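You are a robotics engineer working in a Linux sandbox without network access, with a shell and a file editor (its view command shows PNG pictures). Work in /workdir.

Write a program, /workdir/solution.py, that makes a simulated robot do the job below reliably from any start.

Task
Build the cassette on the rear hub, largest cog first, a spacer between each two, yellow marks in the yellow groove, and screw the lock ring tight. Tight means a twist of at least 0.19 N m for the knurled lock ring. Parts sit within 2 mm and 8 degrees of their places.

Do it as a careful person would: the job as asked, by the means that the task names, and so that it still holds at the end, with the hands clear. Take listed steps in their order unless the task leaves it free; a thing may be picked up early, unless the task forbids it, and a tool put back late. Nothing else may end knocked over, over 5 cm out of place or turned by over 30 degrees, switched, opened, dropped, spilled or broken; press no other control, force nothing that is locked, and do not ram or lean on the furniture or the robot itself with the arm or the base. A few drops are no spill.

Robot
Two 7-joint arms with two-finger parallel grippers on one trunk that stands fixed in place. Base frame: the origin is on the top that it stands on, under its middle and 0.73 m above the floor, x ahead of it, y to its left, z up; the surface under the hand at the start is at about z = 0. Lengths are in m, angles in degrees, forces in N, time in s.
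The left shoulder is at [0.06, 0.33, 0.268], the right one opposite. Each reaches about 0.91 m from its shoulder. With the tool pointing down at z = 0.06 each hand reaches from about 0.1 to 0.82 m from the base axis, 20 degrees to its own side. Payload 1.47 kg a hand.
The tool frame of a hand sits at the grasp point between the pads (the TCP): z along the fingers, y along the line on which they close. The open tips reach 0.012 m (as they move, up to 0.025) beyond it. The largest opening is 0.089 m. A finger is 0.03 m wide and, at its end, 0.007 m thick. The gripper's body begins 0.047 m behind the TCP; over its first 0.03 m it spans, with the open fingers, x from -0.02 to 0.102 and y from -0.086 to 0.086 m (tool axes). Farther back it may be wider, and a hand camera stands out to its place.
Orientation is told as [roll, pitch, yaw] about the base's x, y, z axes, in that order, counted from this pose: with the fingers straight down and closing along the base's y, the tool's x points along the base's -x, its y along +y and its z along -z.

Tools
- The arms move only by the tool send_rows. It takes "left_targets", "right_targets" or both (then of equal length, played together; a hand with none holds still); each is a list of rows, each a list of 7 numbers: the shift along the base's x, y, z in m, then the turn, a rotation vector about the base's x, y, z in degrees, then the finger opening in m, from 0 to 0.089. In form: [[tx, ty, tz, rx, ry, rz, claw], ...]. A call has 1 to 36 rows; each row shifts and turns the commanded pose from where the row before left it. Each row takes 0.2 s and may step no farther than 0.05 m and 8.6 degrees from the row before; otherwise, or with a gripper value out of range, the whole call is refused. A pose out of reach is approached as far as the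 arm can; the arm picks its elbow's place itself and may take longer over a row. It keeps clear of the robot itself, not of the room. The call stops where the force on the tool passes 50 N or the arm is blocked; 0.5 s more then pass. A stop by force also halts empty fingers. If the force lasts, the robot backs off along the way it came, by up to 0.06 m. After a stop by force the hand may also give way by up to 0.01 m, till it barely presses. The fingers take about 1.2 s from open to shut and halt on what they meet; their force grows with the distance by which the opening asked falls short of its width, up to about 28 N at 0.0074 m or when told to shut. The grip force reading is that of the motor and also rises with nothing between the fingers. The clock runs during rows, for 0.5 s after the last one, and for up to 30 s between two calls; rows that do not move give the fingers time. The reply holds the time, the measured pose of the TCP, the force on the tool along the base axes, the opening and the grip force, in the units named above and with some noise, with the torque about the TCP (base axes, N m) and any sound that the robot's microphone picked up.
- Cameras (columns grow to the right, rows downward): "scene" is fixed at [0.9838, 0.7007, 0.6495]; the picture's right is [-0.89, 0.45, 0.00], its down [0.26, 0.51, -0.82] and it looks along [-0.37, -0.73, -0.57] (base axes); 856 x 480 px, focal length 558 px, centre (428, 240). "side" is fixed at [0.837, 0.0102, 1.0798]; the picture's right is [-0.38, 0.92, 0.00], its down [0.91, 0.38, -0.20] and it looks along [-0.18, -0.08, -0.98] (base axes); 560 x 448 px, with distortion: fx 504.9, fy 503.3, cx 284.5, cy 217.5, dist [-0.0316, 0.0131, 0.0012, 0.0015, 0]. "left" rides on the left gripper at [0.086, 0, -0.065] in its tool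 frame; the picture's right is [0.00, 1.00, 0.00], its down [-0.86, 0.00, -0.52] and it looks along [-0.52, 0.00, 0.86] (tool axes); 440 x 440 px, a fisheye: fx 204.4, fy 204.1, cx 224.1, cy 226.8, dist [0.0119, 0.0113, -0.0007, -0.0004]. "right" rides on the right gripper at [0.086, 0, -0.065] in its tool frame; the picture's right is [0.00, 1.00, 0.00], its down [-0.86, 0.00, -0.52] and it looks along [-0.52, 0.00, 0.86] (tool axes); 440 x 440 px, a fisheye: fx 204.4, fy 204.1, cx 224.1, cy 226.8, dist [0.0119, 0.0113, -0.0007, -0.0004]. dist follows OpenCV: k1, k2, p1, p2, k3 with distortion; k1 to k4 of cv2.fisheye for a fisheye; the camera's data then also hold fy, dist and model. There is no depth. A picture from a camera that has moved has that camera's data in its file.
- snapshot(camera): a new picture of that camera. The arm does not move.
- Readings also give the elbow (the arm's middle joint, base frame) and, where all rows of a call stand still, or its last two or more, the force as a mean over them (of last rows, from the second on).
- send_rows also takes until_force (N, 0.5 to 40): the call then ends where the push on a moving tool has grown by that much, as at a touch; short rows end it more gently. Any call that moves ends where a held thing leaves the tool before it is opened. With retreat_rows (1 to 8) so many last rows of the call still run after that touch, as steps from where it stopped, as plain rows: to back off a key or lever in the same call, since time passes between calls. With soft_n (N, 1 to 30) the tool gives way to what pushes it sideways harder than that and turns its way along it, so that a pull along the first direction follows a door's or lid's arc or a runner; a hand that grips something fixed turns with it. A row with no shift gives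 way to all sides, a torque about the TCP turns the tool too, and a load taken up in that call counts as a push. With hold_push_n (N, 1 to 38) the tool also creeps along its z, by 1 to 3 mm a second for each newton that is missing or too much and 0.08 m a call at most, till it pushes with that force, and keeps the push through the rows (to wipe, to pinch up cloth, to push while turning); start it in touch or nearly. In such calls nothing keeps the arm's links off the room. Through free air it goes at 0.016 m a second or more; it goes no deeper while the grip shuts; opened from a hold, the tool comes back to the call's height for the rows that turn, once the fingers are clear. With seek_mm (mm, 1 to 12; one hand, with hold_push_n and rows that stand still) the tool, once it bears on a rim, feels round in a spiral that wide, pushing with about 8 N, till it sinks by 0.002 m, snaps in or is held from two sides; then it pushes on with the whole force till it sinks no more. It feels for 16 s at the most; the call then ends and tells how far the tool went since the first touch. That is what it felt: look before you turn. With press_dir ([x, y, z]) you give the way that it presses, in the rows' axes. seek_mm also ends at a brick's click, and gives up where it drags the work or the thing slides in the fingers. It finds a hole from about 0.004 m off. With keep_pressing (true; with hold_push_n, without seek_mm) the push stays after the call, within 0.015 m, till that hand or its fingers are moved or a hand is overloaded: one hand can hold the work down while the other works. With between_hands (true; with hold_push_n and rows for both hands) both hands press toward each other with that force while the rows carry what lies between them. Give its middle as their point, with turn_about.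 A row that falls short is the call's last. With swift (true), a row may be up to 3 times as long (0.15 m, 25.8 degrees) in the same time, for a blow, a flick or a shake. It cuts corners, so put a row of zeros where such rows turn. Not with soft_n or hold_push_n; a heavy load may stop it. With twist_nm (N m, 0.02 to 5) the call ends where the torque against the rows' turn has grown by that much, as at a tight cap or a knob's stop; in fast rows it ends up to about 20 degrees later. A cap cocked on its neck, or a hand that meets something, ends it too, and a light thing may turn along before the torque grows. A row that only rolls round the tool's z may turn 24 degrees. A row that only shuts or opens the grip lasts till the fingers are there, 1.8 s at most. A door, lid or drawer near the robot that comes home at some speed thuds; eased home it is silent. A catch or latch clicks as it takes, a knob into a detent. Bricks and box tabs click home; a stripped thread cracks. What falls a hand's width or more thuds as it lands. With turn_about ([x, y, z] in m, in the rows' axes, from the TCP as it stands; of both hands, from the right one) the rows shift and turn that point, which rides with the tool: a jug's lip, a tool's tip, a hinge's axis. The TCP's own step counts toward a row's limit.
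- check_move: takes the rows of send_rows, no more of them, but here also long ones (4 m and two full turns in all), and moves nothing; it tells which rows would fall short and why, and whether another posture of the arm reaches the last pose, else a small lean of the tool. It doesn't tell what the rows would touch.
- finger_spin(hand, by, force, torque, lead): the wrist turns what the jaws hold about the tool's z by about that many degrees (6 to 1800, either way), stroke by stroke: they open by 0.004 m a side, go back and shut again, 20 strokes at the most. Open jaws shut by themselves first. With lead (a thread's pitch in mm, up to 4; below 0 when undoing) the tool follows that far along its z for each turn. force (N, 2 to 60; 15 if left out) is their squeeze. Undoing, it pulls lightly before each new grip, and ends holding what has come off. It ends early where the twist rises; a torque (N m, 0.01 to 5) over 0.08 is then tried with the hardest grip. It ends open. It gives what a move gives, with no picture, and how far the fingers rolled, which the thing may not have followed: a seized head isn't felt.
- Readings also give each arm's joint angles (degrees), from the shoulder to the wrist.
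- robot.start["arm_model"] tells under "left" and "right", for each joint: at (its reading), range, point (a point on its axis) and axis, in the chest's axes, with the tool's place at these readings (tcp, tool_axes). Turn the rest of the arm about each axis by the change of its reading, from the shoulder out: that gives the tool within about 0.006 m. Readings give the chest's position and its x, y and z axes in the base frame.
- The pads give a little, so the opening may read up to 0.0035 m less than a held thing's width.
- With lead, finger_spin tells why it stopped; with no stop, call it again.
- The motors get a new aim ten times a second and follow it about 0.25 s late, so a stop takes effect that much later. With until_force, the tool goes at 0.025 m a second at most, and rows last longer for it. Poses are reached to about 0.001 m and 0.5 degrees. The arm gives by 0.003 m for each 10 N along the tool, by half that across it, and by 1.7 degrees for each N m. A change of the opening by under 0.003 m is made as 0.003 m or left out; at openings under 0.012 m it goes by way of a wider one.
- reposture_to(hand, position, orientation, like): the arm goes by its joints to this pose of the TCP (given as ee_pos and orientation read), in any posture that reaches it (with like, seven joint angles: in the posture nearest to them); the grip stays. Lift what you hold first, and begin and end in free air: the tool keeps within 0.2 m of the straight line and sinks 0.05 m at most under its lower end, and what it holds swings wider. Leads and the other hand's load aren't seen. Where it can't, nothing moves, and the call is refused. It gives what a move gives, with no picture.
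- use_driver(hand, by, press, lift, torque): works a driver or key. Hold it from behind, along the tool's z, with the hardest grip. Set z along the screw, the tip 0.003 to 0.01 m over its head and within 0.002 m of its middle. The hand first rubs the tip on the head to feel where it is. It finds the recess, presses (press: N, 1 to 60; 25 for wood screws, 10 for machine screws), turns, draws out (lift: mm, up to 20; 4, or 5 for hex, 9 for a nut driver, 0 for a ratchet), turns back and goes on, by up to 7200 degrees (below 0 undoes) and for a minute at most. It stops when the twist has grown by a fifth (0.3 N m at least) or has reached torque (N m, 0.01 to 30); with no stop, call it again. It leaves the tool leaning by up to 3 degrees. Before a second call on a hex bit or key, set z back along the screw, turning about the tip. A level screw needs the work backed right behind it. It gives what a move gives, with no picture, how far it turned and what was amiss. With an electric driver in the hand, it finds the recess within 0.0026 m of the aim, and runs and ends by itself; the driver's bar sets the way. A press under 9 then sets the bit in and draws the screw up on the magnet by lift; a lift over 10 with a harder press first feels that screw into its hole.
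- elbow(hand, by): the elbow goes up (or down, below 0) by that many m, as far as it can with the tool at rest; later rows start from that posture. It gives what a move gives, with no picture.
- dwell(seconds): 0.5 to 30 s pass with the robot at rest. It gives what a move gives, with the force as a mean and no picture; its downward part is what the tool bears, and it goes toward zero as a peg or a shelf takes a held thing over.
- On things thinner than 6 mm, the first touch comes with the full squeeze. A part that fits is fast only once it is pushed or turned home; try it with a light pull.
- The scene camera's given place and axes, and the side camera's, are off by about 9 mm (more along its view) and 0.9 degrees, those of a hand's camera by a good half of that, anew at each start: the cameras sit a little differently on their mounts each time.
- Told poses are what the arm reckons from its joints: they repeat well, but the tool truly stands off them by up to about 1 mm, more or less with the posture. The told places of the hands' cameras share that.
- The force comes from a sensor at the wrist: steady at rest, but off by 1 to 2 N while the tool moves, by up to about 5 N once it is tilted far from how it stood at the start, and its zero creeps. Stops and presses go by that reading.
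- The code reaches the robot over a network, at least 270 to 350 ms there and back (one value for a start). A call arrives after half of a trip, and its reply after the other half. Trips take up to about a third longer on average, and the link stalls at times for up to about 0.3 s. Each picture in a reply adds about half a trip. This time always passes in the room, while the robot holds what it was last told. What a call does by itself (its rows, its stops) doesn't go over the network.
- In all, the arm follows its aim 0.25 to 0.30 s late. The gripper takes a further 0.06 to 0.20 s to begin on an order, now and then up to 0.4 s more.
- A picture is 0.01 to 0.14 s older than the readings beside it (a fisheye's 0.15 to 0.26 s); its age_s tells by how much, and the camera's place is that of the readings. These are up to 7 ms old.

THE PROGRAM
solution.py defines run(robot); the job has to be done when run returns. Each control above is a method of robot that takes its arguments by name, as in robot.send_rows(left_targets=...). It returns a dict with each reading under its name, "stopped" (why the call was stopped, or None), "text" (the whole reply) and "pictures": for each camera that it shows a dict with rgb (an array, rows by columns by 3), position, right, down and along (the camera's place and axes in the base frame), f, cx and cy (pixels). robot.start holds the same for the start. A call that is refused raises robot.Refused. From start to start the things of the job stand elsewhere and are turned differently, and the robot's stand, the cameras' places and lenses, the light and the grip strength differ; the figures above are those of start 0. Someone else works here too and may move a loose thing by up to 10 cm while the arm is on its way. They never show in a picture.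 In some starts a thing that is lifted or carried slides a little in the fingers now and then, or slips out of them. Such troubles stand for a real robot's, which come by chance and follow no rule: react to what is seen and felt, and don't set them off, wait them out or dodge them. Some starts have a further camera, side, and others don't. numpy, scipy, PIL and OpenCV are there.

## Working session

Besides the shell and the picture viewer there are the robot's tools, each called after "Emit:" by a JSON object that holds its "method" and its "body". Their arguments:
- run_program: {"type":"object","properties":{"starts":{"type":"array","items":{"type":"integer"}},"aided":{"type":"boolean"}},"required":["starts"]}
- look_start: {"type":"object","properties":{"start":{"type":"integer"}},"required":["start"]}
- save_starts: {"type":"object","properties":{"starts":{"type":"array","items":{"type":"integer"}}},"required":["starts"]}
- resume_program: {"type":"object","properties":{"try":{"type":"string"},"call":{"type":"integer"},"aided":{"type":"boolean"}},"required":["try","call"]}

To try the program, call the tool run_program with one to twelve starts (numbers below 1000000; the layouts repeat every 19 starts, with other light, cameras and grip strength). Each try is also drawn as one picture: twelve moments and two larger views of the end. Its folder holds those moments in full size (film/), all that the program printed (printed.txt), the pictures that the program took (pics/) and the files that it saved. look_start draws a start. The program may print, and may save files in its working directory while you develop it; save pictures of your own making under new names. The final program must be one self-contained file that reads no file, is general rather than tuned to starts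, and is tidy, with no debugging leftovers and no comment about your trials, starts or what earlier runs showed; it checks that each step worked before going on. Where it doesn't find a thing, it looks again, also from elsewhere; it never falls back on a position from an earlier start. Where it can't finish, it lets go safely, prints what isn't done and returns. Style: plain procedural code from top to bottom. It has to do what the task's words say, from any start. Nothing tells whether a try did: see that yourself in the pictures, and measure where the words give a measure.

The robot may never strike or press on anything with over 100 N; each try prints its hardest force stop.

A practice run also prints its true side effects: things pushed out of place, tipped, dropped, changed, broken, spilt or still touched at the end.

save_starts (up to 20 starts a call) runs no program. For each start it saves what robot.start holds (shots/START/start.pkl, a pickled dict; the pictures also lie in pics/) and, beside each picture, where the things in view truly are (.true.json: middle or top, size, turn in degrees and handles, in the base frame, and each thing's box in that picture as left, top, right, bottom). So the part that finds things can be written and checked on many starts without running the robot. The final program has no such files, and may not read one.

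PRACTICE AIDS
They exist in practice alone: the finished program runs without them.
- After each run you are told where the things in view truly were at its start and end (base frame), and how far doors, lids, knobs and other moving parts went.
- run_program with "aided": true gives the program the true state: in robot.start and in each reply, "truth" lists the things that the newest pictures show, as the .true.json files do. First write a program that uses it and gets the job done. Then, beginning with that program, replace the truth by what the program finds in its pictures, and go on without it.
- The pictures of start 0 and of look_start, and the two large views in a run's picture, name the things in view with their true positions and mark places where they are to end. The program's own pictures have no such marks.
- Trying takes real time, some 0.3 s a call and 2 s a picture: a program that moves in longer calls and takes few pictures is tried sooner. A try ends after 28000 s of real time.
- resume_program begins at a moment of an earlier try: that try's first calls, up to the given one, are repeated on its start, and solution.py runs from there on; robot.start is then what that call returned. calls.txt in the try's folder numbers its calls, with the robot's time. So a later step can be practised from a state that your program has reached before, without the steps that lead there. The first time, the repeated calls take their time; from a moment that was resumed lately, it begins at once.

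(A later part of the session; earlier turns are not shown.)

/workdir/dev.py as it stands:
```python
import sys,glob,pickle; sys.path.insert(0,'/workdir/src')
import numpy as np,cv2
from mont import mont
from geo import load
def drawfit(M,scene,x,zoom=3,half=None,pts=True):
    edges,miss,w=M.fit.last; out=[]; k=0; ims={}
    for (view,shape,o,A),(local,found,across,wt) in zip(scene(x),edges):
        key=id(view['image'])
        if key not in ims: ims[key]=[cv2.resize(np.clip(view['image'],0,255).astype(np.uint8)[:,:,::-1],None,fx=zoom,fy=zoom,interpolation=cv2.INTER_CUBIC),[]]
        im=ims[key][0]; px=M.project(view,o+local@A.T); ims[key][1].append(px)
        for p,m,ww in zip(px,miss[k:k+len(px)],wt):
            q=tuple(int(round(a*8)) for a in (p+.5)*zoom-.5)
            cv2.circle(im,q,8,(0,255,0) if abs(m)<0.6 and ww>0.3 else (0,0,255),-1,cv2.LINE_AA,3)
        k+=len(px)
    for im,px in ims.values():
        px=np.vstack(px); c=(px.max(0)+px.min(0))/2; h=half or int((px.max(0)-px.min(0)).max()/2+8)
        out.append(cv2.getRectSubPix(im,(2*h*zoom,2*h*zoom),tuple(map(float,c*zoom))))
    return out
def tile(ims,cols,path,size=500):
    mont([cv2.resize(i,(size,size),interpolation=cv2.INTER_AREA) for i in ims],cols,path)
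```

```bash
cd /workdir; sed -n 381,741p src/m.py; cat src/dbg.py
```

```text
def lift(hand, clearance):
    position, tool = pose(hand)
    if feel(hand, position + 0.025 * UP, tool, 15):
        raise RuntimeError("the part is stuck")
    rise(hand, TRAVEL + clearance)


def face_grip(teeth, angle, camera_side):
    depth = max(0.0215, tip_radius(teeth) - 0.022)
    return heading(angle) * (depth + finger_reach(0)), frame(heading(angle + 90 * camera_side), -heading(angle))


def taking_grip(teeth, grasp):
    giver, sense = azimuth(grasp[0]), -np.sign(np.cross(grasp[0], grasp[1][:, 0])[2])
    apart = np.clip(sense * wrap(95 - rig["groove"] - giver), 102, 115)
    return face_grip(teeth, giver + sense * apart, sense)


def approach_side(grasp):
    return wrap(rig["groove"] + azimuth(grasp[0]))


def pick_by_faces(teeth, origin, axes):
    top, options = azimuth(axes.T @ UP), []
    for lean in range(-40, 41, 4):
        for grasp in (face_grip(teeth, top + lean, camera_side) for camera_side in (1, -1)):
            astray = abs(wrap(approach_side(taking_grip(teeth, grasp)) - 95))
            options.append(("right", grasp, 0.00002 * abs(lean) + 0.00005 * min(astray, 20) + 0.006 * (astray > 16)))
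            options.append(("left", grasp, 0.00002 * abs(lean) + 0.01))
    hand, grasp = choose_grip(teeth, origin, axes, options, 0.002, 0.022)
    position, tool = placed(grasp, origin, axes)
    approach(hand, position, tool, 0.022)
    close_on(hand, position, tool, 0.002)
    grasp = held(hand, origin, axes)
    lift(hand, 0.1)
    return hand, grasp


def overhang(part):
    return -0.001 if part == "lock ring" else 0.003


def can_fit(hand, part, grasp):
    tool = seat_axes() @ grasp[1] if part in COGS else downward(inward(hand))
    if 2 * RADIUS[part] > WIDEST_RIM:
        return hand == "right" and abs(wrap(approach_side(grasp) - 95)) > 100 and tool[:, 0] @ heading(95) < 0.3
    return max(stretch(hand, at_height(rig["hub"] - back * tool[:, 0], z)) for back, z in ((0, 0.17), (0.06, TRAVEL))) < ARM_LENGTH


def pick_from_above(part, origin, axes):
    if axes[2, 2] < 0:
        axes = axes @ np.diag([1, -1, -1])
    by_rim = 2 * RADIUS[part] <= WIDEST_RIM
    width = 2 * RADIUS[part] if by_rim else RADIUS[part] - 0.008
    opening = min(width + (0.014 if by_rim else 0.009), 0.089)
    height = finger_reach(width) - THICKNESS[part] / 2 - overhang(part)
    options = []
    for angle in (np.arange(part) + 0.5) * 360 / part if part in COGS else range(0, 180, 10):
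        for camera_side in (90, -90):
            grasp = heading(angle) * (RADIUS[part] - width / 2) + height * UP, downward(angle + camera_side)
            for hand in SIDE:
                sides = [azimuth(turned @ grasp[1][:, 0]) for turned in ([axes, seat_axes()] if part in COGS else [axes])]
                awkward = sum(abs(wrap(side - inward(hand) / 2)) ** 2 for side in sides) / 180 ** 2
                options.append((hand, grasp, 0.001 * awkward + 0.002 * stretch(hand, origin) + 0.003 * (not can_fit(hand, part, grasp))))
    hand, grasp = choose_grip(part, origin, axes, options, width, opening)
    approach(hand, *placed(grasp, origin, axes), opening)
    quality, seen, seen_axes = match([look(hand)], part, origin, axes, 0.005, 3, 0.0003, 0.1)
    note("before grip", quality, (seen - origin) * 1e3)
    if quality < 0.25:
        raise RuntimeError("the part is no longer there")
    close_on(hand, *placed(grasp, seen, axes), width)
    grasp = held(hand, seen, seen_axes)
    lift(hand, 0.01)
    return hand, grasp


def set_down(hand, part):
    rise(hand, TRAVEL + 0.06)
    points = obstacles(part)[::3, :2]
    ranked = []
    for spot in patch(np.array([rig["middle"] - 0.04, 0, 0]), LEVEL, 0.08, 0.5, 0.02):
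        takers = ["right"] if 2 * RADIUS[part] > WIDEST_RIM else [h for h in SIDE if stretch(h, at_height(rig["hub"], 0.17)) < ARM_LENGTH]
        if all(any(stretch(h, at_height(spot, 0.1)) < ARM_LENGTH - 0.01 for h in hands) for hands in ([hand], takers or SIDE)):
            room = np.linalg.norm(points - spot[:2], axis=1).min() - RADIUS[part]
            ranked.append((min(room, 0.08) - 0.05 * np.linalg.norm((spot - pose(hand)[0])[:2]), spot))
    spot = best_of(ranked)[1]
    width = float(read(hand, "gripper_width"))
    tool = downward(azimuth(spot - rig["hub"]))
    hanging = width < 0.01
    if hanging:
        tool = downward(inward(hand)) @ turn([45 * SIDE[hand], 0, 0])
    position = spot - [0.025 * hanging, 0, 0]
    note("set down", hand, spot, best_of(ranked)[0])
    park(OTHER[hand])
    go(hand, within_reach(hand, at_height(position, TRAVEL + 0.06)), tool)
    go(hand, at_height(position, 0.14 if hanging else 0.08), tool)
    feel(hand, at_height(position, 0.015), tool, 4)
    rig["places"][part] = at_height(spot, THICKNESS[part] / 2), LEVEL
    grip(hand, min(width + (0.03 if hanging else 0.009), 0.089))
    withdraw(hand)


def withdraw(hand):
    position, tool = pose(hand)
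    if position[2] < TRAVEL or tool[2, 2] > -0.9:
        feel(hand, position - 0.05 * tool[:, 2], tool, 20)
    rise(hand, TRAVEL)


def free_hands(part):
    if holding("left") and holding("right"):
        grip("right", float(read("right", "gripper_width")) + 0.01)
    for hand in sorted(SIDE, key=lambda hand: (holding(hand), hand == "left")):
        if holding(hand):
            set_down(hand, part)
        else:
            if rig["opening"][hand] == 0:
                grip(hand, min(float(read(hand, "gripper_width")) + 0.012, 0.089))
            withdraw(hand)
            park(hand)


def see_in_hand(view, hand, part, grasp):
    origin, axes = carried(hand, grasp)
    quality, seen, seen_axes = match([view], part, origin, axes, 0.006, 15, 0.001, 2)
    note("in hand", quality, pose(hand)[1].T @ (seen - origin) * 1e3, pose(hand)[1].T @ Rotation.from_matrix(seen_axes @ axes.T).as_rotvec(degrees=True))
    if quality < 0.4 or tilt(seen_axes) > 5:
        raise RuntimeError("the part does not sit straight in the fingers")
    return held(hand, seen, turn((azimuth(seen_axes[:, 0]) - azimuth(axes[:, 0])) * UP) @ axes)


def slide_on(hand, part, grasp, hub, axes, release, miss):
    def at(bottom):
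        position, tool = placed(grasp, at_height(hub, bottom + THICKNESS[part] / 2), axes)
        return position + miss, tool

    def lower_to(bottom, force, stride):
        stopped = feel(hand, *at(bottom), force, stride)
        reached = carried(hand, grasp)[0][2] - THICKNESS[part] / 2
        note("lower", bottom * 1e3, reached * 1e3, bool(stopped), read(hand, "force"))
        return reached
    go(hand, *at(HUB_TOP + 0.02))
    go(hand, *at(HUB_TOP + 0.009), 0.004)
    if lower_to(max(release - 0.001, HUB_TOP - 0.008), 3, 0.0012) < max(HUB_TOP - 0.0035, release + 0.0007):
        if release > HUB_TOP - 0.007 or lower_to(release - 0.001, 6, 0.003) < release + 0.003:
            rig["places"][part] = at_height(rig["hub"], HUB_TOP), axes
            return True
    if feel(hand, *at(HUB_TOP + 0.014), 20):
        raise RuntimeError("the part is stuck on the hub")
    return False


def fit_from_above(hand, part, grasp):
    for miss in (0, 0, 1, -1, 2, -2):
        side = azimuth(seat_axes() @ grasp[1][:, 0]) if part in COGS else inward(hand)
        view, hub = look_at_hub(hand, side)
        if not can_fit(hand, part, grasp):
            raise RuntimeError("the hub is out of this hand's reach")
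        grasp = see_in_hand(view, hand, part, grasp)
        axes = seat_axes() if part in COGS else downward(side) @ grasp[1].T
        if part == "lock ring":
            if set_ring_on(hand, grasp, hub, axes, 0.001 * miss * heading(side)):
                return screw_ring(hand, hub)
        elif slide_on(hand, part, grasp, hub, axes, SEAT[part] + (0 if part in COGS else overhang(part)), 0.001 * miss * heading(side)):
            grip(hand, min(float(read(hand, "gripper_width")) + 0.01, 0.089))
            return rise(hand, TRAVEL)
    raise RuntimeError("the part does not go on the hub")


def set_ring_on(hand, grasp, hub, axes, miss):
    go(hand, *placed(grasp, at_height(hub + miss, 0.16), axes))
    go(hand, *placed(grasp, at_height(hub + miss, 0.146), axes), 0.004)
    stopped = feel(hand, *placed(grasp, at_height(hub + miss, 0.132), axes), 4, 0.0012)
    note("ring set", carried(hand, grasp)[0][2] * 1e3, bool(stopped), read(hand, "force"))
    if carried(hand, grasp)[0][2] < 0.1375:
        rig["places"]["lock ring"] = at_height(rig["hub"], 0.136), LEVEL
        return True
    go(hand, *placed(grasp, at_height(hub, 0.15), axes), 0.004)
    return False


def screw_ring(hand, hub):
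    rolled = 0
    while rolled < 3000:
        rig["reading"] = rig["robot"].finger_spin(hand=hand, by=600, lead=1.0, torque=0.3)
        rig["opening"][hand] = 0.05
        rolled += max(abs(rig["reading"]["fingers rolled"]), 30)
        note("spin", rolled, (pose(hand)[0] - hub) * 1e3, rig["reading"]["stopped"])
        if rig["reading"]["stopped"]:
            break
        position, tool = pose(hand)
        go(hand, at_height(hub, position[2]), tool)
    rig["tight"] = "torque asked for" in (rig["reading"]["stopped"] or "") and rolled > 600
    if not rig["tight"]:
        rig["reading"] = rig["robot"].finger_spin(hand=hand, by=-min(rolled + 360, 1800), lead=-1.0)
    grip(hand, 0.055)
    rise(hand, TRAVEL)


def hand_over(teeth, grasp, left_grasp, left_tool):
    meeting = at_height(within_reach("right", at_height(rig["hub"], 0.29)), 0.22)
    side = approach_side(left_grasp)
    rig["opening"]["left"] = 0.026
    go("left", meeting + 0.14 * heading(side), left_tool)
    if abs(grasp[1][2, 2]) < 0.5:
        shown = downward(side - 90)
        go("right", meeting + shown @ grasp[1].T @ grasp[0], shown)
        origin, axes = carried("right", grasp)
        quality, seen, seen_axes = match([look("left")], teeth, origin, axes, 0.022, 36, 0.001, 0.5)
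        slid, spun = axes.T @ (seen - origin) * [1, 1, 0], azimuth(axes.T @ seen_axes[:, 0])
        note("shown", quality, slid * 1e3, spun)
        if quality < 0.35:
            raise RuntimeError("the cog is not seen in the right hand")
        grasp = held("right", origin + axes @ slid, axes @ turn(spun * UP))
    go("right", *placed(grasp, meeting, left_tool @ left_grasp[1].T))
    origin, axes = carried("right", grasp)
    position, tool = placed(left_grasp, origin, axes)
    go("left", position - 0.04 * tool[:, 2], tool)
    close_on("left", position, tool, 0.002)
    left_grasp = held("left", origin, axes)
    width = float(read("right", "gripper_width"))
    grip("right", width + (0.009 if width > 0.01 else 0.028))
    position, tool = pose("right")
    go("right", position - 0.05 * tool[:, 2], tool, 0.02)
    go("right", within_reach("right", at_height(meeting - 0.136 * heading(side), 0.33)), downward(side))
    go("left", *placed(left_grasp, meeting, seat_axes()))
    return left_grasp


def see_over_hub(teeth, grasp):
    for _ in range(3):
        side = approach_side(grasp)
        station = within_reach("right", at_height(rig["hub"] - CAMERA_OUT * heading(side), 0.165))
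        if pose("left")[0][2] > TRAVEL:
            go("left", *placed(grasp, at_height(rig["hub"], 0.22), seat_axes()))
        if feel("left", *placed(grasp, at_height(rig["hub"], 0.144), seat_axes()), 10):
            raise RuntimeError("the left hand met something on its way to the hub")
        go("right", station, downward(side))
        view = look("right")
        hub = see_hub(view)
        if hub is not None:
            origin, axes = carried("left", grasp)
            quality, seen, seen_axes = match([view], teeth, origin, axes, 0.016, 24, 0.002, 0.5)
            note("over", quality, (seen - origin) * 1e3, Rotation.from_matrix(seen_axes @ axes.T).as_rotvec(degrees=True))
            if quality < 0.35:
                raise RuntimeError("the cog is not seen in the left hand")
            spin = azimuth(seen_axes[:, 0]) - azimuth(axes[:, 0])
            return held("left", at_height(rig["hub"] + seen - hub, origin[2]), turn(spin * UP) @ axes)
        park("right")
        refind_hub("right")
        go("right", within_reach("right", at_height(rig["hub"] - 0.136 * heading(side), 0.33)), downward(side))
    raise RuntimeError("the end of the hub is not seen")


def fit_from_side(teeth, grasp):
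    release = SEAT[teeth] + (0.009 if rig["fitted"] else 0.001)
    for miss in ((0, 0), (0, 0), (1, 0), (-1, 0), (0, 1), (0, -1)):
        grasp = see_over_hub(teeth, grasp)
        if slide_on("left", teeth, grasp, rig["hub"], seat_axes(), release, 0.0007 * np.r_[miss, 0]):
            position, tool = pose("left")
            rig["opening"]["left"] = 0.012
            go("left", position + 0.005 * UP, tool, 0.002)
            feel("left", position + 0.005 * UP - 0.035 * tool[:, 2], tool, 10)
            go("left", position + 0.03 * UP - 0.08 * tool[:, 2], tool)
            return
    raise RuntimeError("the cog does not go on the hub")


def press_home(part, origin, axes):
    hand = min(SIDE, key=lambda hand: stretch(hand, origin))
    opening, start, spin = (0.046, origin, wrap(rig["groove"] - azimuth(axes[:, 0]))) if part in COGS else (0.038, rig["hub"], 0)
    spin = np.clip(spin, -120, 120)
    side = inward(hand) / 2 + wrap(azimuth(axes[:, 2]) + 90 * rig["mishaps"] - inward(hand) / 2, 180)
    seated = SEAT[part] + THICKNESS[part] + finger_reach(opening)
    rig["opening"][hand] = opening
    hover(hand, at_height(start, TRAVEL), side - spin / 2)
    feel(hand, at_height(start, seated), downward(side - spin / 2), 5, 0.002)
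    go(hand, at_height(rig["hub"], pose(hand)[0][2]), downward(side + spin / 2), 0.001)
    feel(hand, at_height(rig["hub"], seated - 0.002), downward(side + spin / 2), 12, 0.002)
    note("pressed", (pose(hand)[0][2] - seated) * 1e3, read(hand, "force"))
    rise(hand, TRAVEL)


def is_seated(part):
    hand = min(SIDE, key=lambda hand: np.linalg.norm(pose(hand)[0] - at_height(rig["hub"] - CAMERA_OUT * heading(inward(hand)), TRAVEL)))
    view, hub = look_at_hub(hand, inward(hand)) if part != "lock ring" else (look_from(hand, at_height(rig["hub"], TRAVEL), inward(hand)), rig["hub"])
    place = at_height(hub, SEAT[part] + THICKNESS[part] / 2)
    quality, seen, axes = refine([view], SHAPES[part], place, seat_axes(), [0.0007, 0.0007, 0.003, 2, 2, 2], (4, 3, 2, 1.5))
    spin = wrap(azimuth(axes[:, 0]) - rig["groove"]) if part in COGS else 0
    note("seated", part, quality, (seen - place) * 1e3, tilt(axes), spin)
    if part == "lock ring":
        return rig["tight"]
    return quality > (0.5 if part in COGS else 0.35) and seen[2] - place[2] < 0.003 and tilt(axes) < 4 and abs(spin) < 4


def mount_part(part):
    origin, axes = rig["places"][part] = find(part)
    if part != "lock ring" and np.linalg.norm((origin - rig["hub"])[:2]) < 0.012 and origin[2] > HUB_SHOULDER and (tilt(axes) < 15 or part in UPRIGHT):
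        return press_home(part, origin, axes)
    if part in COGS and tilt(axes) > 36:
        hand, grasp = pick_by_faces(part, origin, axes)
        left_grasp = taking_grip(part, grasp)
        if hand == "left" or part in FLAT or abs(wrap(approach_side(left_grasp) - 95)) > 18:
            return set_down(hand, part)
        return fit_from_side(part, hand_over(part, grasp, left_grasp, frame(-UP, -heading(approach_side(left_grasp)))))
    hand, grasp = pick_from_above(part, origin, axes)
    if not can_fit(hand, part, grasp):
        return set_down(hand, part)
    if 2 * RADIUS[part] <= WIDEST_RIM:
        return fit_from_above(hand, part, grasp)
    hover(hand, at_height(pose(hand)[0], 0.26), azimuth(seat_axes() @ grasp[1][:, 0]))
    grasp = see_in_hand(look(hand), hand, part, grasp)
    left_grasp = face_grip(part, 95 - rig["groove"], 1)
    return fit_from_side(part, hand_over(part, grasp, left_grasp, seat_axes() @ left_grasp[1]))


def fit_part(part):
    rig.update({"tried": [], "mishaps": 0, "lost near": None})
    for attempt in range(12):
        try:
            if attempt:
                free_hands(part)
            if not (attempt and is_seated(part)):
                mount_part(part)
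                if not is_seated(part):
                    raise RuntimeError("it is not in its place yet")
            rig["fitted"].append(part)
            del rig["places"][part]
            return
        except (RuntimeError, rig["robot"].Refused) as mishap:
            note("MISHAP", part, mishap)
            rig["mishaps"] += 1
    raise LookupError("it would not go into its place")


def prepare():
    for hand in SIDE:
        position, axes = pose(hand)
        go(hand, at_height(position + [0.03, 0, 0], max(position[2], 0.37)), axes)
        settle(hand, [0.58, 0.25 * SIDE[hand], 0.28])
    calibrate()
    board = at_height(rig["hub"], 0) - [max(0.09, rig["hub"][0] - 0.4), 0, 0]
    slope = turn([0, 52, 0])
    rig["fixtures"].append(patch(board - 0.15 * slope[:, 0], slope, 0.15, 0.25, 0.01))
    survey_rack()
    survey_pegs()
    rig["middle"] = np.mean([rig["places"][part][0][0] for part in SPACERS])


def run(robot):
    rig.update(robot=robot, reading=robot.start, opening=dict.fromkeys(SIDE, 0.089), offset=dict.fromkeys(SIDE, np.zeros(3)),
               places={}, fixtures=[], fitted=[], tight=False)
    part = ORDER[0]
    try:
        prepare()
        for part in ORDER:
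            fit_part(part)
    except (RuntimeError, LookupError, robot.Refused) as failure:
        print(f"Stopped at {part}: {failure}. Not fitted: {[part for part in ORDER if part not in rig['fitted']]}")
    free_hands(part)

# ---- development layer
import pickle as _pk, time as _tm, traceback as _tb
np.set_printoptions(precision=2, suppress=True, linewidth=200)
_D = dict(n=0, calls=0, log=open('log.txt', 'w'))
def note(*words):
    r = rig.get('reading', {})
    line = f"[{r.get('clock', 0):.0f}s c{_D['calls']} p{_D['n']}] " + ' '.join(f'{w:.3g}' if isinstance(w, (float, np.floating)) and abs(w) < 1 else f'{w:.2f}' if isinstance(w, (float, np.floating)) else str(w) for w in words)
    _D['log'].write(line + '\n'); _D['log'].flush()
import random as _rd
DROPS = 0.0
def _inject(k):
    h = 'left' if 'left_targets' in k else 'right'; rows = k[h + '_targets']; key = 'fuse' + h
    if not DROPS: return
    rnd = _D.setdefault('rnd', _rd.Random(int(_tm.time() * 1000)))
    if not holding(h): _D.pop(key, None); return
    if key not in _D: _D[key] = 1 + int(rnd.expovariate(1 / 14)) if rnd.random() < DROPS else 10 ** 9
    if not np.any(np.array(rows)[:, :6]): return
    if _D[key] >= len(rows): _D[key] -= len(rows); return
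    n = _D[key]; _D[key] = 10 ** 9
    while len(rows) < min(n + 6, 36): rows.append([0.0] * 7)
    for row in rows[n:n + 3]: row[6] = min(float(read(h, 'gripper_width')) + 0.008, 0.089)
    note('INJECT', h, n, len(rows))
class _Spy:
    def __init__(self, robot): self._r = robot; self.start = robot.start; self.Refused = robot.Refused; self.f = open('trace.txt', 'w'); self.g = open('calls.pkl', 'wb')
    def __getattr__(self, name):
        def call(**k):
            if name == 'send_rows': _inject(k)
            r = getattr(self._r, name)(**k); _D['calls'] += 1
            if name == 'snapshot':
                _D['n'] += 1
                r2 = dict(r, state={a: b for a, b in rig['reading'].items() if a != 'pictures'}, rig={a: b for a, b in rig.items() if a not in ('robot', 'reading', 'fixtures')})
                _pk.dump(r2, open('s%03d_%s.pkl' % (_D['n'], k['camera']), 'wb'))
            elif name != 'check_move':
                h = k.get('hand') or ('left' if 'left_targets' in k else 'right')
                _pk.dump((name, k, {a: b for a, b in r.items() if a not in ('pictures', 'truth')}), self.g); self.g.flush()
                self.f.write(f"c{_D['calls']} {name} {h} n={len(k.get(h + '_targets', []))} t={r['clock']} " + ' '.join(f"{a[0:3]}={r[h + '_' + a]}" for a in ('ee_pos', 'orientation', 'force', 'torque', 'gripper_width', 'finger_force', 'joint angles', 'elbow')) + ' ' + ' | '.join(l for l in r['text'].split('\n') if l and not l.startswith(('left_', 'right_', 'chest', 'clock', 'left joints', 'right joints'))) + '\n'); self.f.flush()
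            return r
        return call
_run = run
def run(robot):
    t0 = _tm.time()
    _pk.dump({k: v for k, v in robot.start.items() if k != 'pictures'}, open('start.pkl', 'wb'))
    try:
        (globals().get('experiment') or _run)(_Spy(robot))
    except Exception:
        note(_tb.format_exc()); print(_tb.format_exc()[-600:])
    _pk.dump({a: b for a, b in rig.items() if a not in ('robot', 'reading')}, open('rig.pkl', 'wb'))
    note('real', _tm.time() - t0)
```

```bash
cd /workdir; cat runs/018_start29/log.txt | cut -c1-200 | head -50; echo; sed -n '/spacer 5/,$p' runs/018_start20/log.txt | cut -c1-200 | head -70; cat tv.py pv.py tr.py
```

```text
[28s c15 p5] hub survey left 0.721 [ 2.13  1.13 13.52  0.36 -0.25 -0.54] [549.5   94.01   0.  ] -176.41
[52s c27 p10] hub survey right 0.469 [-0.11  3.39  0.01 -0.34  0.01  0.52] [550.24  93.9    0.  ] -176.26
[84s c46 p18] find 28 0.614 [0.59 0.74 1.53] 89.96
[84s c46 p18] grip right 1.68 -90.25 16.00
[96s c50 p18] closed right -0.46 False 0.0014 [-0.1 -0.8  0.3]
[109s c55 p19] shown 0.667 [-1.44 -0.53  0.  ] -0.339
[119s c59 p19] closed left -0.903 False 0.0014 [ 0.3  0.6 -0.1]
[138s c67 p20] hub 0.994 [ 0.43 -0.93 -0.  ]
[138s c67 p20] over 0.853 [-0.35 -1.22  0.12] [ 0.81 -0.23  0.19]
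[145s c70 p20] lower 120.00 120.91 False [-0.6  0.4  0.4]
[148s c71 p20] lower 92.20 92.73 False [-0.9  0.2  0.1]
[161s c79 p21] hub 1.00 [-0.12 -0.8  -0.  ]
[161s c79 p21] seated 28 0.694 [-0.09  0.6   0.43] 0.203 -0.565
[171s c85 p23] find spacer 1 0.974 [-0.28  0.37  0.21] 0.116
[171s c85 p23] grip left 0.721 80.00 0.116
[178s c88 p24] before grip 0.88 [ 0.   -0.64 -0.01]
[184s c90 p24] closed left 0.174 False 0.0418 [-0.3 -0.3  0.3]
[193s c94 p25] hub 0.966 [-0.14  0.29 -0.  ]
[193s c94 p25] in hand 0.845 [ 1.25 -0.74  0.1 ] [-0.41 -0.42  0.  ]
[200s c97 p25] lower 120.00 121.02 False [-0.1 -0.3  0. ]
[203s c98 p25] lower 96.00 96.41 False [-0.4  0.2  2.6]
[207s c102 p26] hub 1.00 [-0.45  0.27 -0.  ]
[207s c102 p26] seated spacer 1 0.349 [ 0.36 -0.44  2.84] 0.239 0
[207s c102 p26] MISHAP spacer 1 it is not in its place yet
[215s c106 p27] hub 1.00 [-0.06  0.09 -0.  ]
[215s c106 p27] seated spacer 1 0.296 [ 0.45 -0.45  2.79] 0.235 0
[219s c110 p29] find spacer 1 0.0996 [ 2.38 -6.55 -0.69] 0.0696
[219s c110 p29]   seed spacer 1 [549.5   94.01  94.  ] 0.405 [549.54  93.77  96.08] 3.99
[219s c110 p29]   seed spacer 1 [533.9   98.81 102.  ] 0.237 [531.75  99.67  99.34] 3.78
[219s c110 p29]   seed spacer 1 [487.1  118.01  50.  ] 0.16 [487.76 117.33  47.54] 53.53
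[219s c110 p29]   seed spacer 1 [619.1  118.01  46.  ] 0.16 [618.45 120.52  47.18] 7.16
[234s c114 p31]   seed spacer 1 [550.  94.  94.] 0.436 [549.85  94.28  95.87] 2.07
[234s c114 p31]   seed spacer 1 [622.   92.8  38. ] 0.161 [631.28  90.21  31.15] 29.21
[234s c114 p31]   seed spacer 1 [606.4 209.2  70. ] 0.265 [606.25 217.69  62.92] 15.86
[234s c114 p31]   seed spacer 1 [545.2 168.4 130. ] 0.122 [542.68 164.69 131.81] 18.82
[255s c120 p33]   seed spacer 1 [558.4 -43.2  94. ] 0.247 [555.12 -48.99  86.83] 23.52
[255s c120 p33]   seed spacer 1 [602.8 -72.   30. ] 0.375 [602.42 -75.59  33.97] 23.45
[255s c120 p33]   seed spacer 1 [511.6 -79.2  30. ] 0.421 [506.77 -80.9   21.42] 16.22
[255s c120 p33]   seed spacer 1 [540.4 -51.6  74. ] 0.245 [544.65 -54.43  67.66] 33.47
[275s c126 p35]   seed spacer 1 [345.6 152.8 110. ] 0.251 [341.21 151.54  96.19] 63.97
[275s c126 p35]   seed spacer 1 [494.4 206.8 142. ] 0.214 [494.01 206.4  148.94] 18.91
[275s c126 p35]   seed spacer 1 [343.2 137.2 106. ] 0.309 [341.79 135.96 115.98] 33.33
[275s c126 p35]   seed spacer 1 [403.2 137.2 106. ] 0.254 [405.58 136.73 117.68] 53.13
[288s c130 p37]   seed spacer 1 [651.2 208.   86. ] 0.28 [650.99 207.77  87.35] 17.07
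[288s c130 p37]   seed spacer 1 [614.   98.8 102. ] 0.152 [608.99  98.2   98.74] 9.64
[288s c130 p37]   seed spacer 1 [635.6 206.8  74. ] 0.217 [634.54 208.97  71.39] 19.21
[288s c130 p37]   seed spacer 1 [609.2 209.2  74. ] 0.225 [608.06 213.99  74.21] 19.02
[308s c136 p39]   seed spacer 1 [460.8 -37.2 106. ] 0.154 [456.27 -31.27 116.69] 10.90
[308s c136 p39]   seed spacer 1 [434.4 -62.4 142. ] 0.187 [434.68 -63.21 143.7 ] 2.78
[308s c136 p39]   seed spacer 1 [429.6  -8.4 142. ] 0.196 [434.49  -8.15 135.65] 52.82

[798s c385 p71] find spacer 5 0.963 [-1.14 -0.67  0.57] 0.487
[798s c385 p71] grip left 1.02 -90.00 0.487
[803s c388 p72] before grip 0.863 [ 0.46  0.78 -0.03]
[810s c390 p72] closed left 0.937 False 0.0416 [0.4 0.1 1.2]
[815s c394 p73] hub 1.00 [ 0.17  0.53 -0.  ]
[815s c394 p73] in hand 0.776 [-0.3   0.51  0.07] [-0.04 -0.84 -0.  ]
[823s c397 p73] lower 120.00 120.47 True [1.3 0.1 0.7]
[824s c398 p73] lower 114.80 115.07 False [ 0.9 -0.1  1. ]
[828s c402 p74] hub 0.931 [ 0.12  0.02 -0.  ]
[828s c402 p74] seated spacer 5 0.59 [-0.45 -0.03  0.15] 0.105 0
[838s c408 p76] find 14 0.634 [-1.43  0.13  0.63] 0.529
[838s c408 p76] grip left 0.958 -26.26 0.529
[849s c413 p77] before grip 0.752 [-0.07  0.55 -0.01]
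[855s c415 p77] closed left 1.74 False 0.0439 [-1.3  0.8  0.9]
[856s c416 p77] MISHAP 14 the fingers did not get the part
[870s c422 p78] hub 0.931 [ 0.36  0.44 -0.  ]
[870s c422 p78] seated 14 0.405 [-0.03 -0.13  7.75] 0.335 1.72
[882s c428 p80] find 14 0.3 [ 4.75  6.23 -1.18] 2.13
[882s c428 p80]   seed 14 [461.07 -65.87  15.  ] 0.667 [449.87 -81.95  21.04] 21.02
[882s c428 p80] grip left -0.432 54.77 21.02
[907s c433 p81] before grip 0.497 [ 0.36  0.21 -0.19]
[913s c435 p81] closed left -1.10 False 0.0603 [0.2 0.2 0.6]
[920s c439 p82] hub 0.983 [-0.42 -0.45  0.  ]
[920s c439 p82] in hand 0.665 [-2.   -1.2  -1.24] [ 5.46 -2.36 -0.02]
[920s c439 p82] MISHAP 14 the part does not sit straight in the fingers
[922s c440 p82] set down left [0.49 0.01 0.  ] 0.0201
[940s c448 p83] hub 0.983 [-0.29  0.62 -0.  ]
[940s c448 p83] seated 14 0.439 [-0.07 -0.05  7.3 ] 0.27 0.846
[950s c454 p85] find 14 0.522 [-0.9   0.35  4.74] 2.85
[950s c454 p85] grip left -3.43 -72.50 2.85
[965s c459 p86] before grip 0.341 [-0.05  1.55 -0.07]
[971s c461 p86] closed left 1.10 False 0.0601 [0.5 0.  0.7]
[978s c465 p87] hub 0.948 [0.16 0.42 0.  ]
[978s c465 p87] in hand 0.592 [ 0.16 -0.09  0.33] [-0.74  6.11 -0.94]
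[978s c465 p87] MISHAP 14 the part does not sit straight in the fingers
[980s c466 p87] set down left [0.49 0.01 0.  ] 0.0157
[997s c474 p88] hub 0.948 [ 0.01 -0.17  0.  ]
[997s c474 p88] seated 14 0.413 [-0.05 -0.08  7.9 ] 0.521 1.22
[1008s c480 p90] find 14 0.469 [-2.82 -0.34  3.6 ] 2.53
[1008s c480 p90]   seed 14 [472.93   7.8    6.  ] 0.801 [491.99   9.83   5.42] 8.65
[1008s c480 p90] grip left -6.52 -123.17 8.65
[1031s c485 p91] before grip 0.642 [ 0.41  1.07 -0.15]
[1038s c487 p91] closed left 1.35 False 0 [0.9 0.  0.4]
[1040s c488 p91] MISHAP 14 the fingers did not get the part
[1053s c494 p92] hub 0.931 [0.12 0.72 0.  ]
[1053s c494 p92] seated 14 0.434 [-0.03 -0.06  7.75] 0.0869 0.878
[1064s c500 p94] find 14 0.122 [-11.57   8.49  -0.76] 8.77
[1064s c500 p94]   seed 14 [453.99  19.83   3.  ] 0.763 [473.62  19.99   0.54] 0.409
[1064s c500 p94] grip left -5.13 -127.71 0.409
[1092s c506 p95] before grip 0.731 [0.85 0.7  0.05]
[1099s c508 p95] closed left 0.862 False 0 [0.5 0.2 1.3]
[1102s c509 p95] MISHAP 14 the fingers did not get the part
[1118s c515 p96] hub 0.931 [0.23 0.41 0.  ]
[1118s c515 p96] seated 14 0.425 [ 0.01 -0.15  7.85] 0.453 1.71
[1129s c521 p98] find 14 0.758 [-10.46   8.64  -0.06] 0.34
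[1129s c521 p98] grip left -5.11 -100.27 0.34
[1145s c526 p99] before grip 0.734 [ 0.52  1.26 -0.02]
[1151s c528 p99] closed left -0.0095 False 0 [0.8 0.2 1.6]
[1154s c529 p99] MISHAP 14 the fingers did not get the part
[1166s c535 p100] hub 0.966 [0.06 0.47 0.  ]
[1166s c535 p100] seated 14 0.405 [-0.01 -0.07  7.55] 0.481 0.748
[1177s c541 p102] find 14 0.733 [ 3.29 -0.64  0.5 ] 0.389
[1177s c541 p102] grip left -4.64 -72.61 0.389
[1192s c546 p103] before grip 0.623 [ 0.25  1.13 -0.03]
[1200s c548 p103] closed left 0.0145 False 0 [0.9 0.3 1.6]
[1203s c549 p103] MISHAP 14 the fingers did not get the part
[1214s c555 p104] hub 0.983 [0.22 0.31 0.  ]
[1214s c555 p104] seated 14 0.442 [-0.07 -0.05  8.58] 0.493 0.866
[1225s c561 p106] find 14 0.219 [10.98 -1.51 -0.65] 0.42
[1225s c561 p106]   seed 14 [459.45  29.98   3.  ] 0.758 [479.28  31.23   0.71] 0.354
from dev import *
from v1 import *
def V(f):
    r=pickle.load(open(glob.glob(f'runs/{f}_*.pkl')[0],'rb')); h=list(r['pictures'])[0]
    return mounted(make_view(r['pictures'][h]),r['rig']['mount'][h]),r
def rect(v,o,half=0.035,g=0.00015,axes=LEVEL):
    im,_=rectify(v,np.array(o),axes,int(half/g),g); im=np.clip(im,0,255).astype(np.uint8)[::-1,:,::-1].copy(); n=im.shape[0]//2
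    for r in (0.010,0.0178,0.0208,0.025,0.03):
        for a in range(0,360,10): cv2.circle(im,(int(n+r/g*np.cos(np.radians(a))),int(n+r/g*np.sin(np.radians(a)))),1,(0,0,255),-1)
    return im
if __name__=='__main__':
  ims=[]
  for f,o in (('013_start2/s059',[0.564,0.134]),('013_start2/s059',[0.572,0.213]),('013_start2/s065',[0.572,0.213]),('013_start2/s065',[0.580,0.293]),('013_start2/s053',[0.572,0.213]),('013_start2/s047',[0.572,0.213]),('013_start2/s062',[0.487,-0.181]),('013_start2/s062',[0.671,-0.184])):
    v,r=V(f); ims.append(rect(v,[*o,0.021])); print(v['position'])
  tile(ims,4,'v/a.png',400)
# usage: pv.py cols size spec...   spec = run_start/sNNN[:cx,cy,half]
import sys,glob,pickle,cv2,numpy as np
from dev import tile
cols,size=int(sys.argv[1]),int(sys.argv[2]); ims=[]
for spec in sys.argv[3:]:
    name,*c=spec.split(':')
    for f in sorted(glob.glob(f'runs/{name}_*.pkl')):
        im=list(pickle.load(open(f,'rb'))['pictures'].values())[0]['rgb'][:,:,::-1].copy()
        if c: x,y,h=map(int,c[0].split(',')); im=cv2.getRectSubPix(im,(2*h,2*h),(x,y))
        im=cv2.resize(im,(size,size),interpolation=cv2.INTER_CUBIC); cv2.putText(im,f[5:-4],(3,14),0,0.45,(0,0,255),1,cv2.LINE_AA); ims.append(im)
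tile(ims,cols,'v/a.png',size)
import sys,re
for l in open(sys.argv[1]+'/trace.txt'):
    c=int(l.split()[0][1:])
    if len(sys.argv)>2 and not int(sys.argv[2])<=c<=int(sys.argv[3]): continue
    l=l.replace('send_rows ','').replace(', ',',')
    l=re.sub(r' tor=\[[^\]]*\]','',l) if len(sys.argv)<5 else l
    l=re.sub(r'joi=\[([^\]]*)\]',lambda m:'J '+' '.join(str(round(float(a))) for a in m.group(1).split(',')),l)
    l=re.sub(r'elb=\[([^\]]*)\]',lambda m:'E '+' '.join('%.2f'%float(a) for a in m.group(1).split(',')),l)
    l=re.sub(r'ori=\[([^\]]*)\]',lambda m:'o '+' '.join('%.0f'%float(a) for a in m.group(1).split(',')),l)
    print(l.strip()[:260 if len(sys.argv)<5 else 900])
```

```bash
cd /workdir; grep -h ' seated ' runs/018_*/log.txt | cut -c1-120; tail -22 runs/018_start26/log.txt | cut -c1-250; tail -10 runs/018_start21/log.txt | cut -c1-250
```

```text
[163s c79 p21] seated 28 0.602 [-0.12  0.55  0.21] 0.207 -0.5
[238s c123 p29] seated spacer 1 0.348 [ 0.02 -0.32  1.6 ] 0.078 0
[246s c127 p30] seated spacer 1 0.378 [ 0.22 -0.46  2.47] 0.156 0
[334s c166 p35] seated 24 0.707 [-0.04  0.18  0.52] 0.287 0.623
[387s c196 p41] seated spacer 2 0.497 [-0.16 -0.23  1.31] 0.0878 0
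[476s c235 p46] seated 21 0.739 [-0.02  0.11  0.85] 0.267 0.475
[520s c258 p51] seated spacer 3 0.485 [-0.21 -0.17  1.41] 0.0727 0
[558s c277 p54] seated 18 0.235 [-0.   -0.21 -3.69] 0.732 0.496
[653s c316 p59] seated 18 0.656 [-0.06  0.08  1.25] 0.128 -0.533
[699s c340 p64] seated spacer 4 0.578 [-0.1  -0.18  0.89] 0.0852 0
[787s c379 p69] seated 16 0.651 [-0.14  0.44  1.3 ] 0.0995 0.1
[828s c402 p74] seated spacer 5 0.59 [-0.45 -0.03  0.15] 0.105 0
[870s c422 p78] seated 14 0.405 [-0.03 -0.13  7.75] 0.335 1.72
[940s c448 p83] seated 14 0.439 [-0.07 -0.05  7.3 ] 0.27 0.846
[997s c474 p88] seated 14 0.413 [-0.05 -0.08  7.9 ] 0.521 1.22
[1053s c494 p92] seated 14 0.434 [-0.03 -0.06  7.75] 0.0869 0.878
[1118s c515 p96] seated 14 0.425 [ 0.01 -0.15  7.85] 0.453 1.71
[1166s c535 p100] seated 14 0.405 [-0.01 -0.07  7.55] 0.481 0.748
[1214s c555 p104] seated 14 0.442 [-0.07 -0.05  8.58] 0.493 0.866
[1275s c574 p108] seated 14 0.445 [-0.08 -0.06  7.41] 0.779 0.858
[1326s c594 p112] seated 14 0.408 [-0.1  -0.02  7.89] 0.496 0.809
[1378s c614 p116] seated 14 0.424 [-0.07 -0.09  7.09] 0.259 0.724
[1432s c635 p120] seated 14 0.429 [-0.13 -0.15  7.5 ] 0.319 1.61
[159s c79 p21] seated 28 0.691 [-0.2   0.4   0.68] 0.323 0.725
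[201s c102 p26] seated spacer 1 0.475 [-0.2   0.02  0.91] 0.0547 0
[290s c141 p31] seated 24 0.755 [-0.07  0.05  0.68] 0.271 0.759
[340s c171 p37] seated spacer 2 0.486 [-0.23 -0.13  0.11] 0.0591 0
[429s c210 p42] seated 21 0.758 [-0.07  0.35  1.35] 0.172 0.751
[468s c233 p47] seated spacer 3 0.54 [-0.33  0.04  0.92] 0.0762 0
[554s c272 p52] seated 18 0.672 [0.13 0.29 1.39] 0.25 0.471
[601s c302 p58] seated spacer 4 0.595 [-0.14 -0.07 -0.36] 0.0601 0
[690s c341 p63] seated 16 0.73 [-0.17  0.35  1.67] 0.191 -0.629
[730s c365 p68] seated spacer 5 0.706 [ 0.04 -0.28 -0.34] 0.081 0
[768s c388 p73] seated 14 0.765 [ 0.3  -0.02  1.89] 0.341 -0.0692
[810s c411 p78] seated spacer 6 0.637 [ 0.09  0.01 -0.67] 0.115 0
[851s c435 p83] seated 13 0.781 [0.08 0.08 2.39] 0.39 0.406
[889s c457 p88] seated spacer 7 0.666 [ 0.21  0.06 -0.  ] 0.102 0
[934s c479 p93] seated 12 0.789 [-0.21 -0.03  1.25] 0.403 -0.574
[1069s c504 p98] seated lock ring 0.896 [0.07 0.01 1.32] 0.178 0
[170s c80 p21] seated 28 0.61 [-0.15  0.43  0.12] 0.359 -0.557
[219s c105 p26] seated spacer 1 0.422 [-0.27  0.02  1.14] 0.0637 0
[306s c142 p31] seated 24 0.686 [ 0.06 -0.12  0.07] 0.237 0.672
[359s c167 p36] seated spacer 2 0.528 [-0.03 -0.21  0.61] 0.0317 0
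[445s c204 p41] seated 21 0.714 [ 0.05 -0.15  0.13] 0.537 0.363
[489s c227 p46] seated spacer 3 0.549 [ 0.16 -0.27  1.13] 0.0206 0
[581s c266 p51] seated 18 0.595 [-0.16 -0.15  0.87] 0.355 -0.292
[623s c289 p56] seated spacer 4 0.619 [ 0.26 -0.25  0.66] 0.0446 0
[712s c328 p61] seated 16 0.62 [-0.05 -0.08  0.88] 0.712 0.313
[765s c359 p67] seated spacer 5 0.653 [0.4  0.15 0.37] 0.0927 0
[810s c382 p72] seated 14 0.672 [0.28 0.18 0.76] 0.399 0.921
[857s c405 p77] seated spacer 6 0.671 [-0.05  0.13  0.54] 0.273 0
[901s c428 p82] seated 13 0.828 [0.04 0.25 1.16] 0.498 0.559
[943s c450 p87] seated spacer 7 0.553 [ 0.18 -0.09  0.44] 0.0265 0
[987s c473 p92] seated 12 0.781 [0.3  0.21 0.5 ] 0.737 -0.057
[1016s c488 p96] seated lock ring 0.008 [-0.06 -0.01 -0.09] 0.0225 0
[1060s c504 p100] seated lock ring 0.019 [0.09 0.02 0.02] 0.0502 0
[1201s c529 p105] seated lock ring 0.944 [-0.35 -0.36  1.55] 0.688 0
[161s c79 p21] seated 28 0.694 [-0.09  0.6   0.43] 0.203 -0.565
[207s c102 p26] seated spacer 1 0.349 [ 0.36 -0.44  2.84] 0.239 0
[215s c106 p27] seated spacer 1 0.296 [ 0.45 -0.45  2.79] 0.235 0
[998s c479 p94] find lock ring 0.928 [-0.64 -0.86  1.5 ] 0.819
[998s c479 p94] grip left 1.45 -40.00 0.819
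[1004s c482 p95] before grip 0 [ 4.2  -1.4   0.03]
[1004s c482 p95] MISHAP lock ring the part is no longer there
[1016s c488 p96] seated lock ring 0.008 [-0.06 -0.01 -0.09] 0.0225 0
[1029s c494 p98] find lock ring 0 [4.29 1.43 0.06] 0.819
[1029s c494 p98]   seed lock ring [425.76 193.04  14.  ] 0.852 [425.41 192.61  14.27] 3.49
[1029s c494 p98] grip left 0.575 -79.96 3.49
[1041s c497 p99] before grip 0.695 [0.61 0.13 0.03]
[1046s c498 p99] MISHAP lock ring the fingers met something beside the part
[1060s c504 p100] seated lock ring 0.019 [0.09 0.02 0.02] 0.0502 0
[1072s c510 p102] find lock ring 0.844 [ 0.38 -0.16  0.28] 3.15
[1072s c510 p102] grip left 0.185 -29.90 3.15
[1082s c513 p103] before grip 0.704 [0.1  0.26 0.01]
[1089s c515 p103] closed left 1.17 False 0.04 [-0.3  0.1  0.5]
[1096s c519 p104] hub 1.00 [-0.46  0.24 -0.  ]
[1096s c519 p104] in hand 0.693 [ 0.88  0.37 -0.11] [ 0.75 -2.62  0.  ]
[1103s c522 p104] ring set 136.72 True [ 0.  -0.2  0.7]
[1146s c523 p104] spin 600.00 [  0.49   0.11 156.4 ] None
[1197s c525 p104] spin 1074.00 [  0.59   0.51 154.6 ] the twist at the wrist rose to the torque asked for
[1201s c529 p105] seated lock ring 0.944 [-0.35 -0.36  1.55] 0.688 0
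[1206s c531 p105] real 1905.71
[945s c485 p95] grip left 0.535 -20.00 0.171
[950s c488 p96] before grip 0.808 [-0.64  0.17 -0.02]
[956s c490 p96] closed left -0.465 False 0.0398 [0.3 0.5 0.3]
[962s c494 p97] hub 0.983 [ 0.23  0.67 -0.  ]
[962s c494 p97] in hand 0.654 [0.55 0.26 0.33] [0.25 0.14 0.  ]
[970s c497 p97] ring set 134.60 True [0.6 0.4 0.3]
[1012s c498 p97] spin 600.00 [ -0.42  -1.31 154.3 ] None
[1064s c500 p97] spin 1073.00 [ -0.12  -1.01 152.  ] the twist at the wrist rose to the torque asked for
[1069s c504 p98] seated lock ring 0.896 [0.07 0.01 1.32] 0.178 0
[1075s c506 p98] real 1828.60
```

```bash
cd /workdir; python3 tr.py runs/018_start20 408 416;python3 tr.py runs/018_start20 428 447; python3 pv.py 4 400 018_start20/s076 018_start20/s077 018_start20/s079 018_start20/s081 018_start20/s082 018_start20/s084 018_start20/s091 018_start20/s095; grep -h 'closed' runs/018_*/log.txt | awk '$8>0.03{print $5,$6,$7,$8}' | tr '\n' ';'
```

```text
c409 right n=1 t=839.8 ee_=[0.5401,-0.1405,0.2203] o -0 -0 -90 for=[-0.5,-0.1,-0.2] gri=0.0699 fin=0.0 J 9 10 13 107 -3 64 -66 E 0.16 -0.30 0.55
c410 right n=11 t=843.6 ee_=[0.5599,-0.4006,0.2803] o 0 0 180 for=[-0.4,0.1,-0.1] gri=0.0699 fin=0.1 J -4 5 -4 102 0 73 -8 E 0.14 -0.34 0.56
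c411 left n=12 t=847.0 ee_=[0.4446,-0.0892,0.1899] o -1 -0 154 for=[0.3,0.3,0.7] gri=0.0744 fin=0.0 J 32 22 18 96 -8 64 27 E 0.18 0.23 0.52
c412 left n=3 t=848.6 ee_=[0.4442,-0.0892,0.0898] o -0 0 154 for=[0.2,0.2,0.8] gri=0.0744 fin=0.0 J 33 29 17 103 -11 49 29 E 0.21 0.22 0.50
c414 left n=13 t=852.6 ee_=[0.4455,-0.088,0.0416] o -1 0 154 for=[0.5,0.3,0.8] gri=0.0744 fin=0.0 J 34 34 15 104 -14 44 30 E 0.22 0.20 0.48
c415 left n=1 t=854.8 ee_=[0.4452,-0.088,0.0403] o -1 0 154 for=[-1.3,0.8,0.9] gri=0.0439 fin=27.5 J 34 34 15 104 -13 44 30 E 0.22 0.20 0.48 stopped in row 1 (left hand): the held thing left the tool; the commanded pose is now the measured one
c416 left n=1 t=856.5 ee_=[0.4454,-0.088,0.0402] o -1 0 154 for=[0.4,0.1,0.8] gri=0.0796 fin=0.0 J 34 34 15 104 -13 44 30 E 0.22 0.20 0.48
c429 right n=1 t=892.8 ee_=[0.5404,-0.1407,0.2205] o -0 0 -90 for=[-0.4,-0.1,0.0] gri=0.0699 fin=0.0 J 14 9 8 107 -1 64 -68 E 0.15 -0.30 0.55
c430 right n=11 t=895.8 ee_=[0.5606,-0.4011,0.2793] o -0 0 180 for=[-0.3,-0.1,-0.1] gri=0.0699 fin=0.1 J 0 5 -8 102 1 72 -9 E 0.14 -0.34 0.56
c431 left n=11 t=899.7 ee_=[0.4603,-0.0588,0.1903] o 3 -21 -125 for=[0.3,0.2,0.3] gri=0.0736 fin=0.0 J 24 16 14 106 20 56 82 E 0.17 0.26 0.54
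c432 left n=27 t=906.7 ee_=[0.4604,-0.0622,0.0844] o 3 -21 -125 for=[0.4,0.0,0.6] gri=0.0736 fin=0.1 J 25 26 14 111 22 41 77 E 0.21 0.24 0.51
c434 left n=13 t=910.7 ee_=[0.452,-0.0764,0.036] o 4 -21 -125 for=[0.5,0.2,0.3] gri=0.0736 fin=0.1 J 27 32 15 111 23 34 76 E 0.23 0.23 0.49
c435 left n=1 t=912.9 ee_=[0.4522,-0.0759,0.0366] o 4 -21 -125 for=[0.2,0.2,0.6] gri=0.0603 fin=27.5 J 27 32 15 111 23 34 76 E 0.23 0.23 0.49
c436 left n=7 t=915.2 ee_=[0.4519,-0.076,0.0613] o 4 -21 -125 for=[0.5,0.0,0.1] gri=0.0603 fin=27.7 J 27 29 15 111 22 37 77 E 0.22 0.23 0.50
c437 left n=3 t=916.8 ee_=[0.4526,-0.0754,0.1901] o 4 -21 -125 for=[0.1,0.0,0.1] gri=0.0603 fin=27.4 J 27 17 14 106 20 54 84 E 0.17 0.26 0.53
c438 left n=10 t=919.8 ee_=[0.4957,0.1458,0.1799] o 0 0 174 for=[0.3,0.1,0.3] gri=0.0603 fin=27.9 J 15 4 8 121 0 55 18 E 0.13 0.31 0.56
c440 left n=2 t=921.7 ee_=[0.495,0.1461,0.2396] o 0 -0 174 for=[0.2,0.1,-0.2] gri=0.0603 fin=27.2 J 14 0 8 115 0 65 16 E 0.11 0.31 0.56
c441 left n=15 t=925.6 ee_=[0.4956,0.0094,0.2401] o 0 0 56 for=[0.3,-0.3,0.6] gri=0.0603 fin=27.2 J 18 14 20 98 -5 68 -84 E 0.17 0.28 0.54
c442 left n=4 t=927.3 ee_=[0.4947,0.0095,0.0799] o -0 0 56 for=[0.2,0.1,0.5] gri=0.0603 fin=27.3 J 19 25 18 111 -11 46 -80 E 0.21 0.26 0.51
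c443 left n=17 t=931.2 ee_=[0.4945,0.0095,0.0299] o 0 0 56 for=[0.4,0.2,0.9] gri=0.0603 fin=27.5 J 20 31 17 112 -13 39 -79 E 0.24 0.25 0.49 stopped in row 15 (left hand): the force on the tool changed by as much as was asked; the commanded pose now lies on the
c444 left n=1 t=932.6 ee_=[0.4944,0.0096,0.0298] o 0 0 56 for=[0.3,0.1,0.4] gri=0.0689 fin=0.1 J 20 31 17 112 -13 39 -79 E 0.24 0.25 0.49
c445 left n=13 t=936.1 ee_=[0.4946,0.0095,0.0796] o 0 0 56 for=[0.3,0.0,0.4] gri=0.0689 fin=0.1 J 19 25 19 111 -11 46 -80 E 0.22 0.26 0.51
c446 left n=3 t=937.5 ee_=[0.494,0.01,0.1801] o -0 0 56 for=[0.4,0.4,0.2] gri=0.0689 fin=0.2 J 17 17 21 105 -7 59 -83 E 0.18 0.27 0.54
c447 left n=6 t=939.6 ee_=[0.5821,0.2225,0.1802] o 0 -0 90 for=[0.8,-0.1,0.7] gri=0.0689 fin=0.0 J 3 15 9 107 -3 59 -77 E 0.18 0.31 0.54
left -0.741 False 0.0416;left -0.0482 False 0.0416;left -0.186 False 0.0416;left 0.342 False 0.0416;left 0.937 False 0.0416;left 1.74 False 0.0439;left -1.10 False 0.0603;left 1.10 False 0.0601;left 0.24 False 0.0417;left 0.595 False 0.0417;left -0.426 False 0.0417;left -0.144 False 0.0417;left -1.42 False 0.0417;right 0.719 False 0.0605;left -0.565 False 0.0417;right -0.657 False 0.0566;left 0.98 False 0.0417;right 1.32 False 0.0523;left -0.465 False 0.0398;right -1.14 False 0.0416;right -0.132 False 0.0416;left 0.167 False 0.0416;left 0.291 False 0.0416;left 0.639 False 0.0416;right 0.0683 False 0.0604;left -0.291 False 0.0416;right -0.397 False 0.0564;left -0.159 False 0.0416;right 0.525 False 0.0524;left 1.17 False 0.04;left 0.174 False 0.0418;
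```

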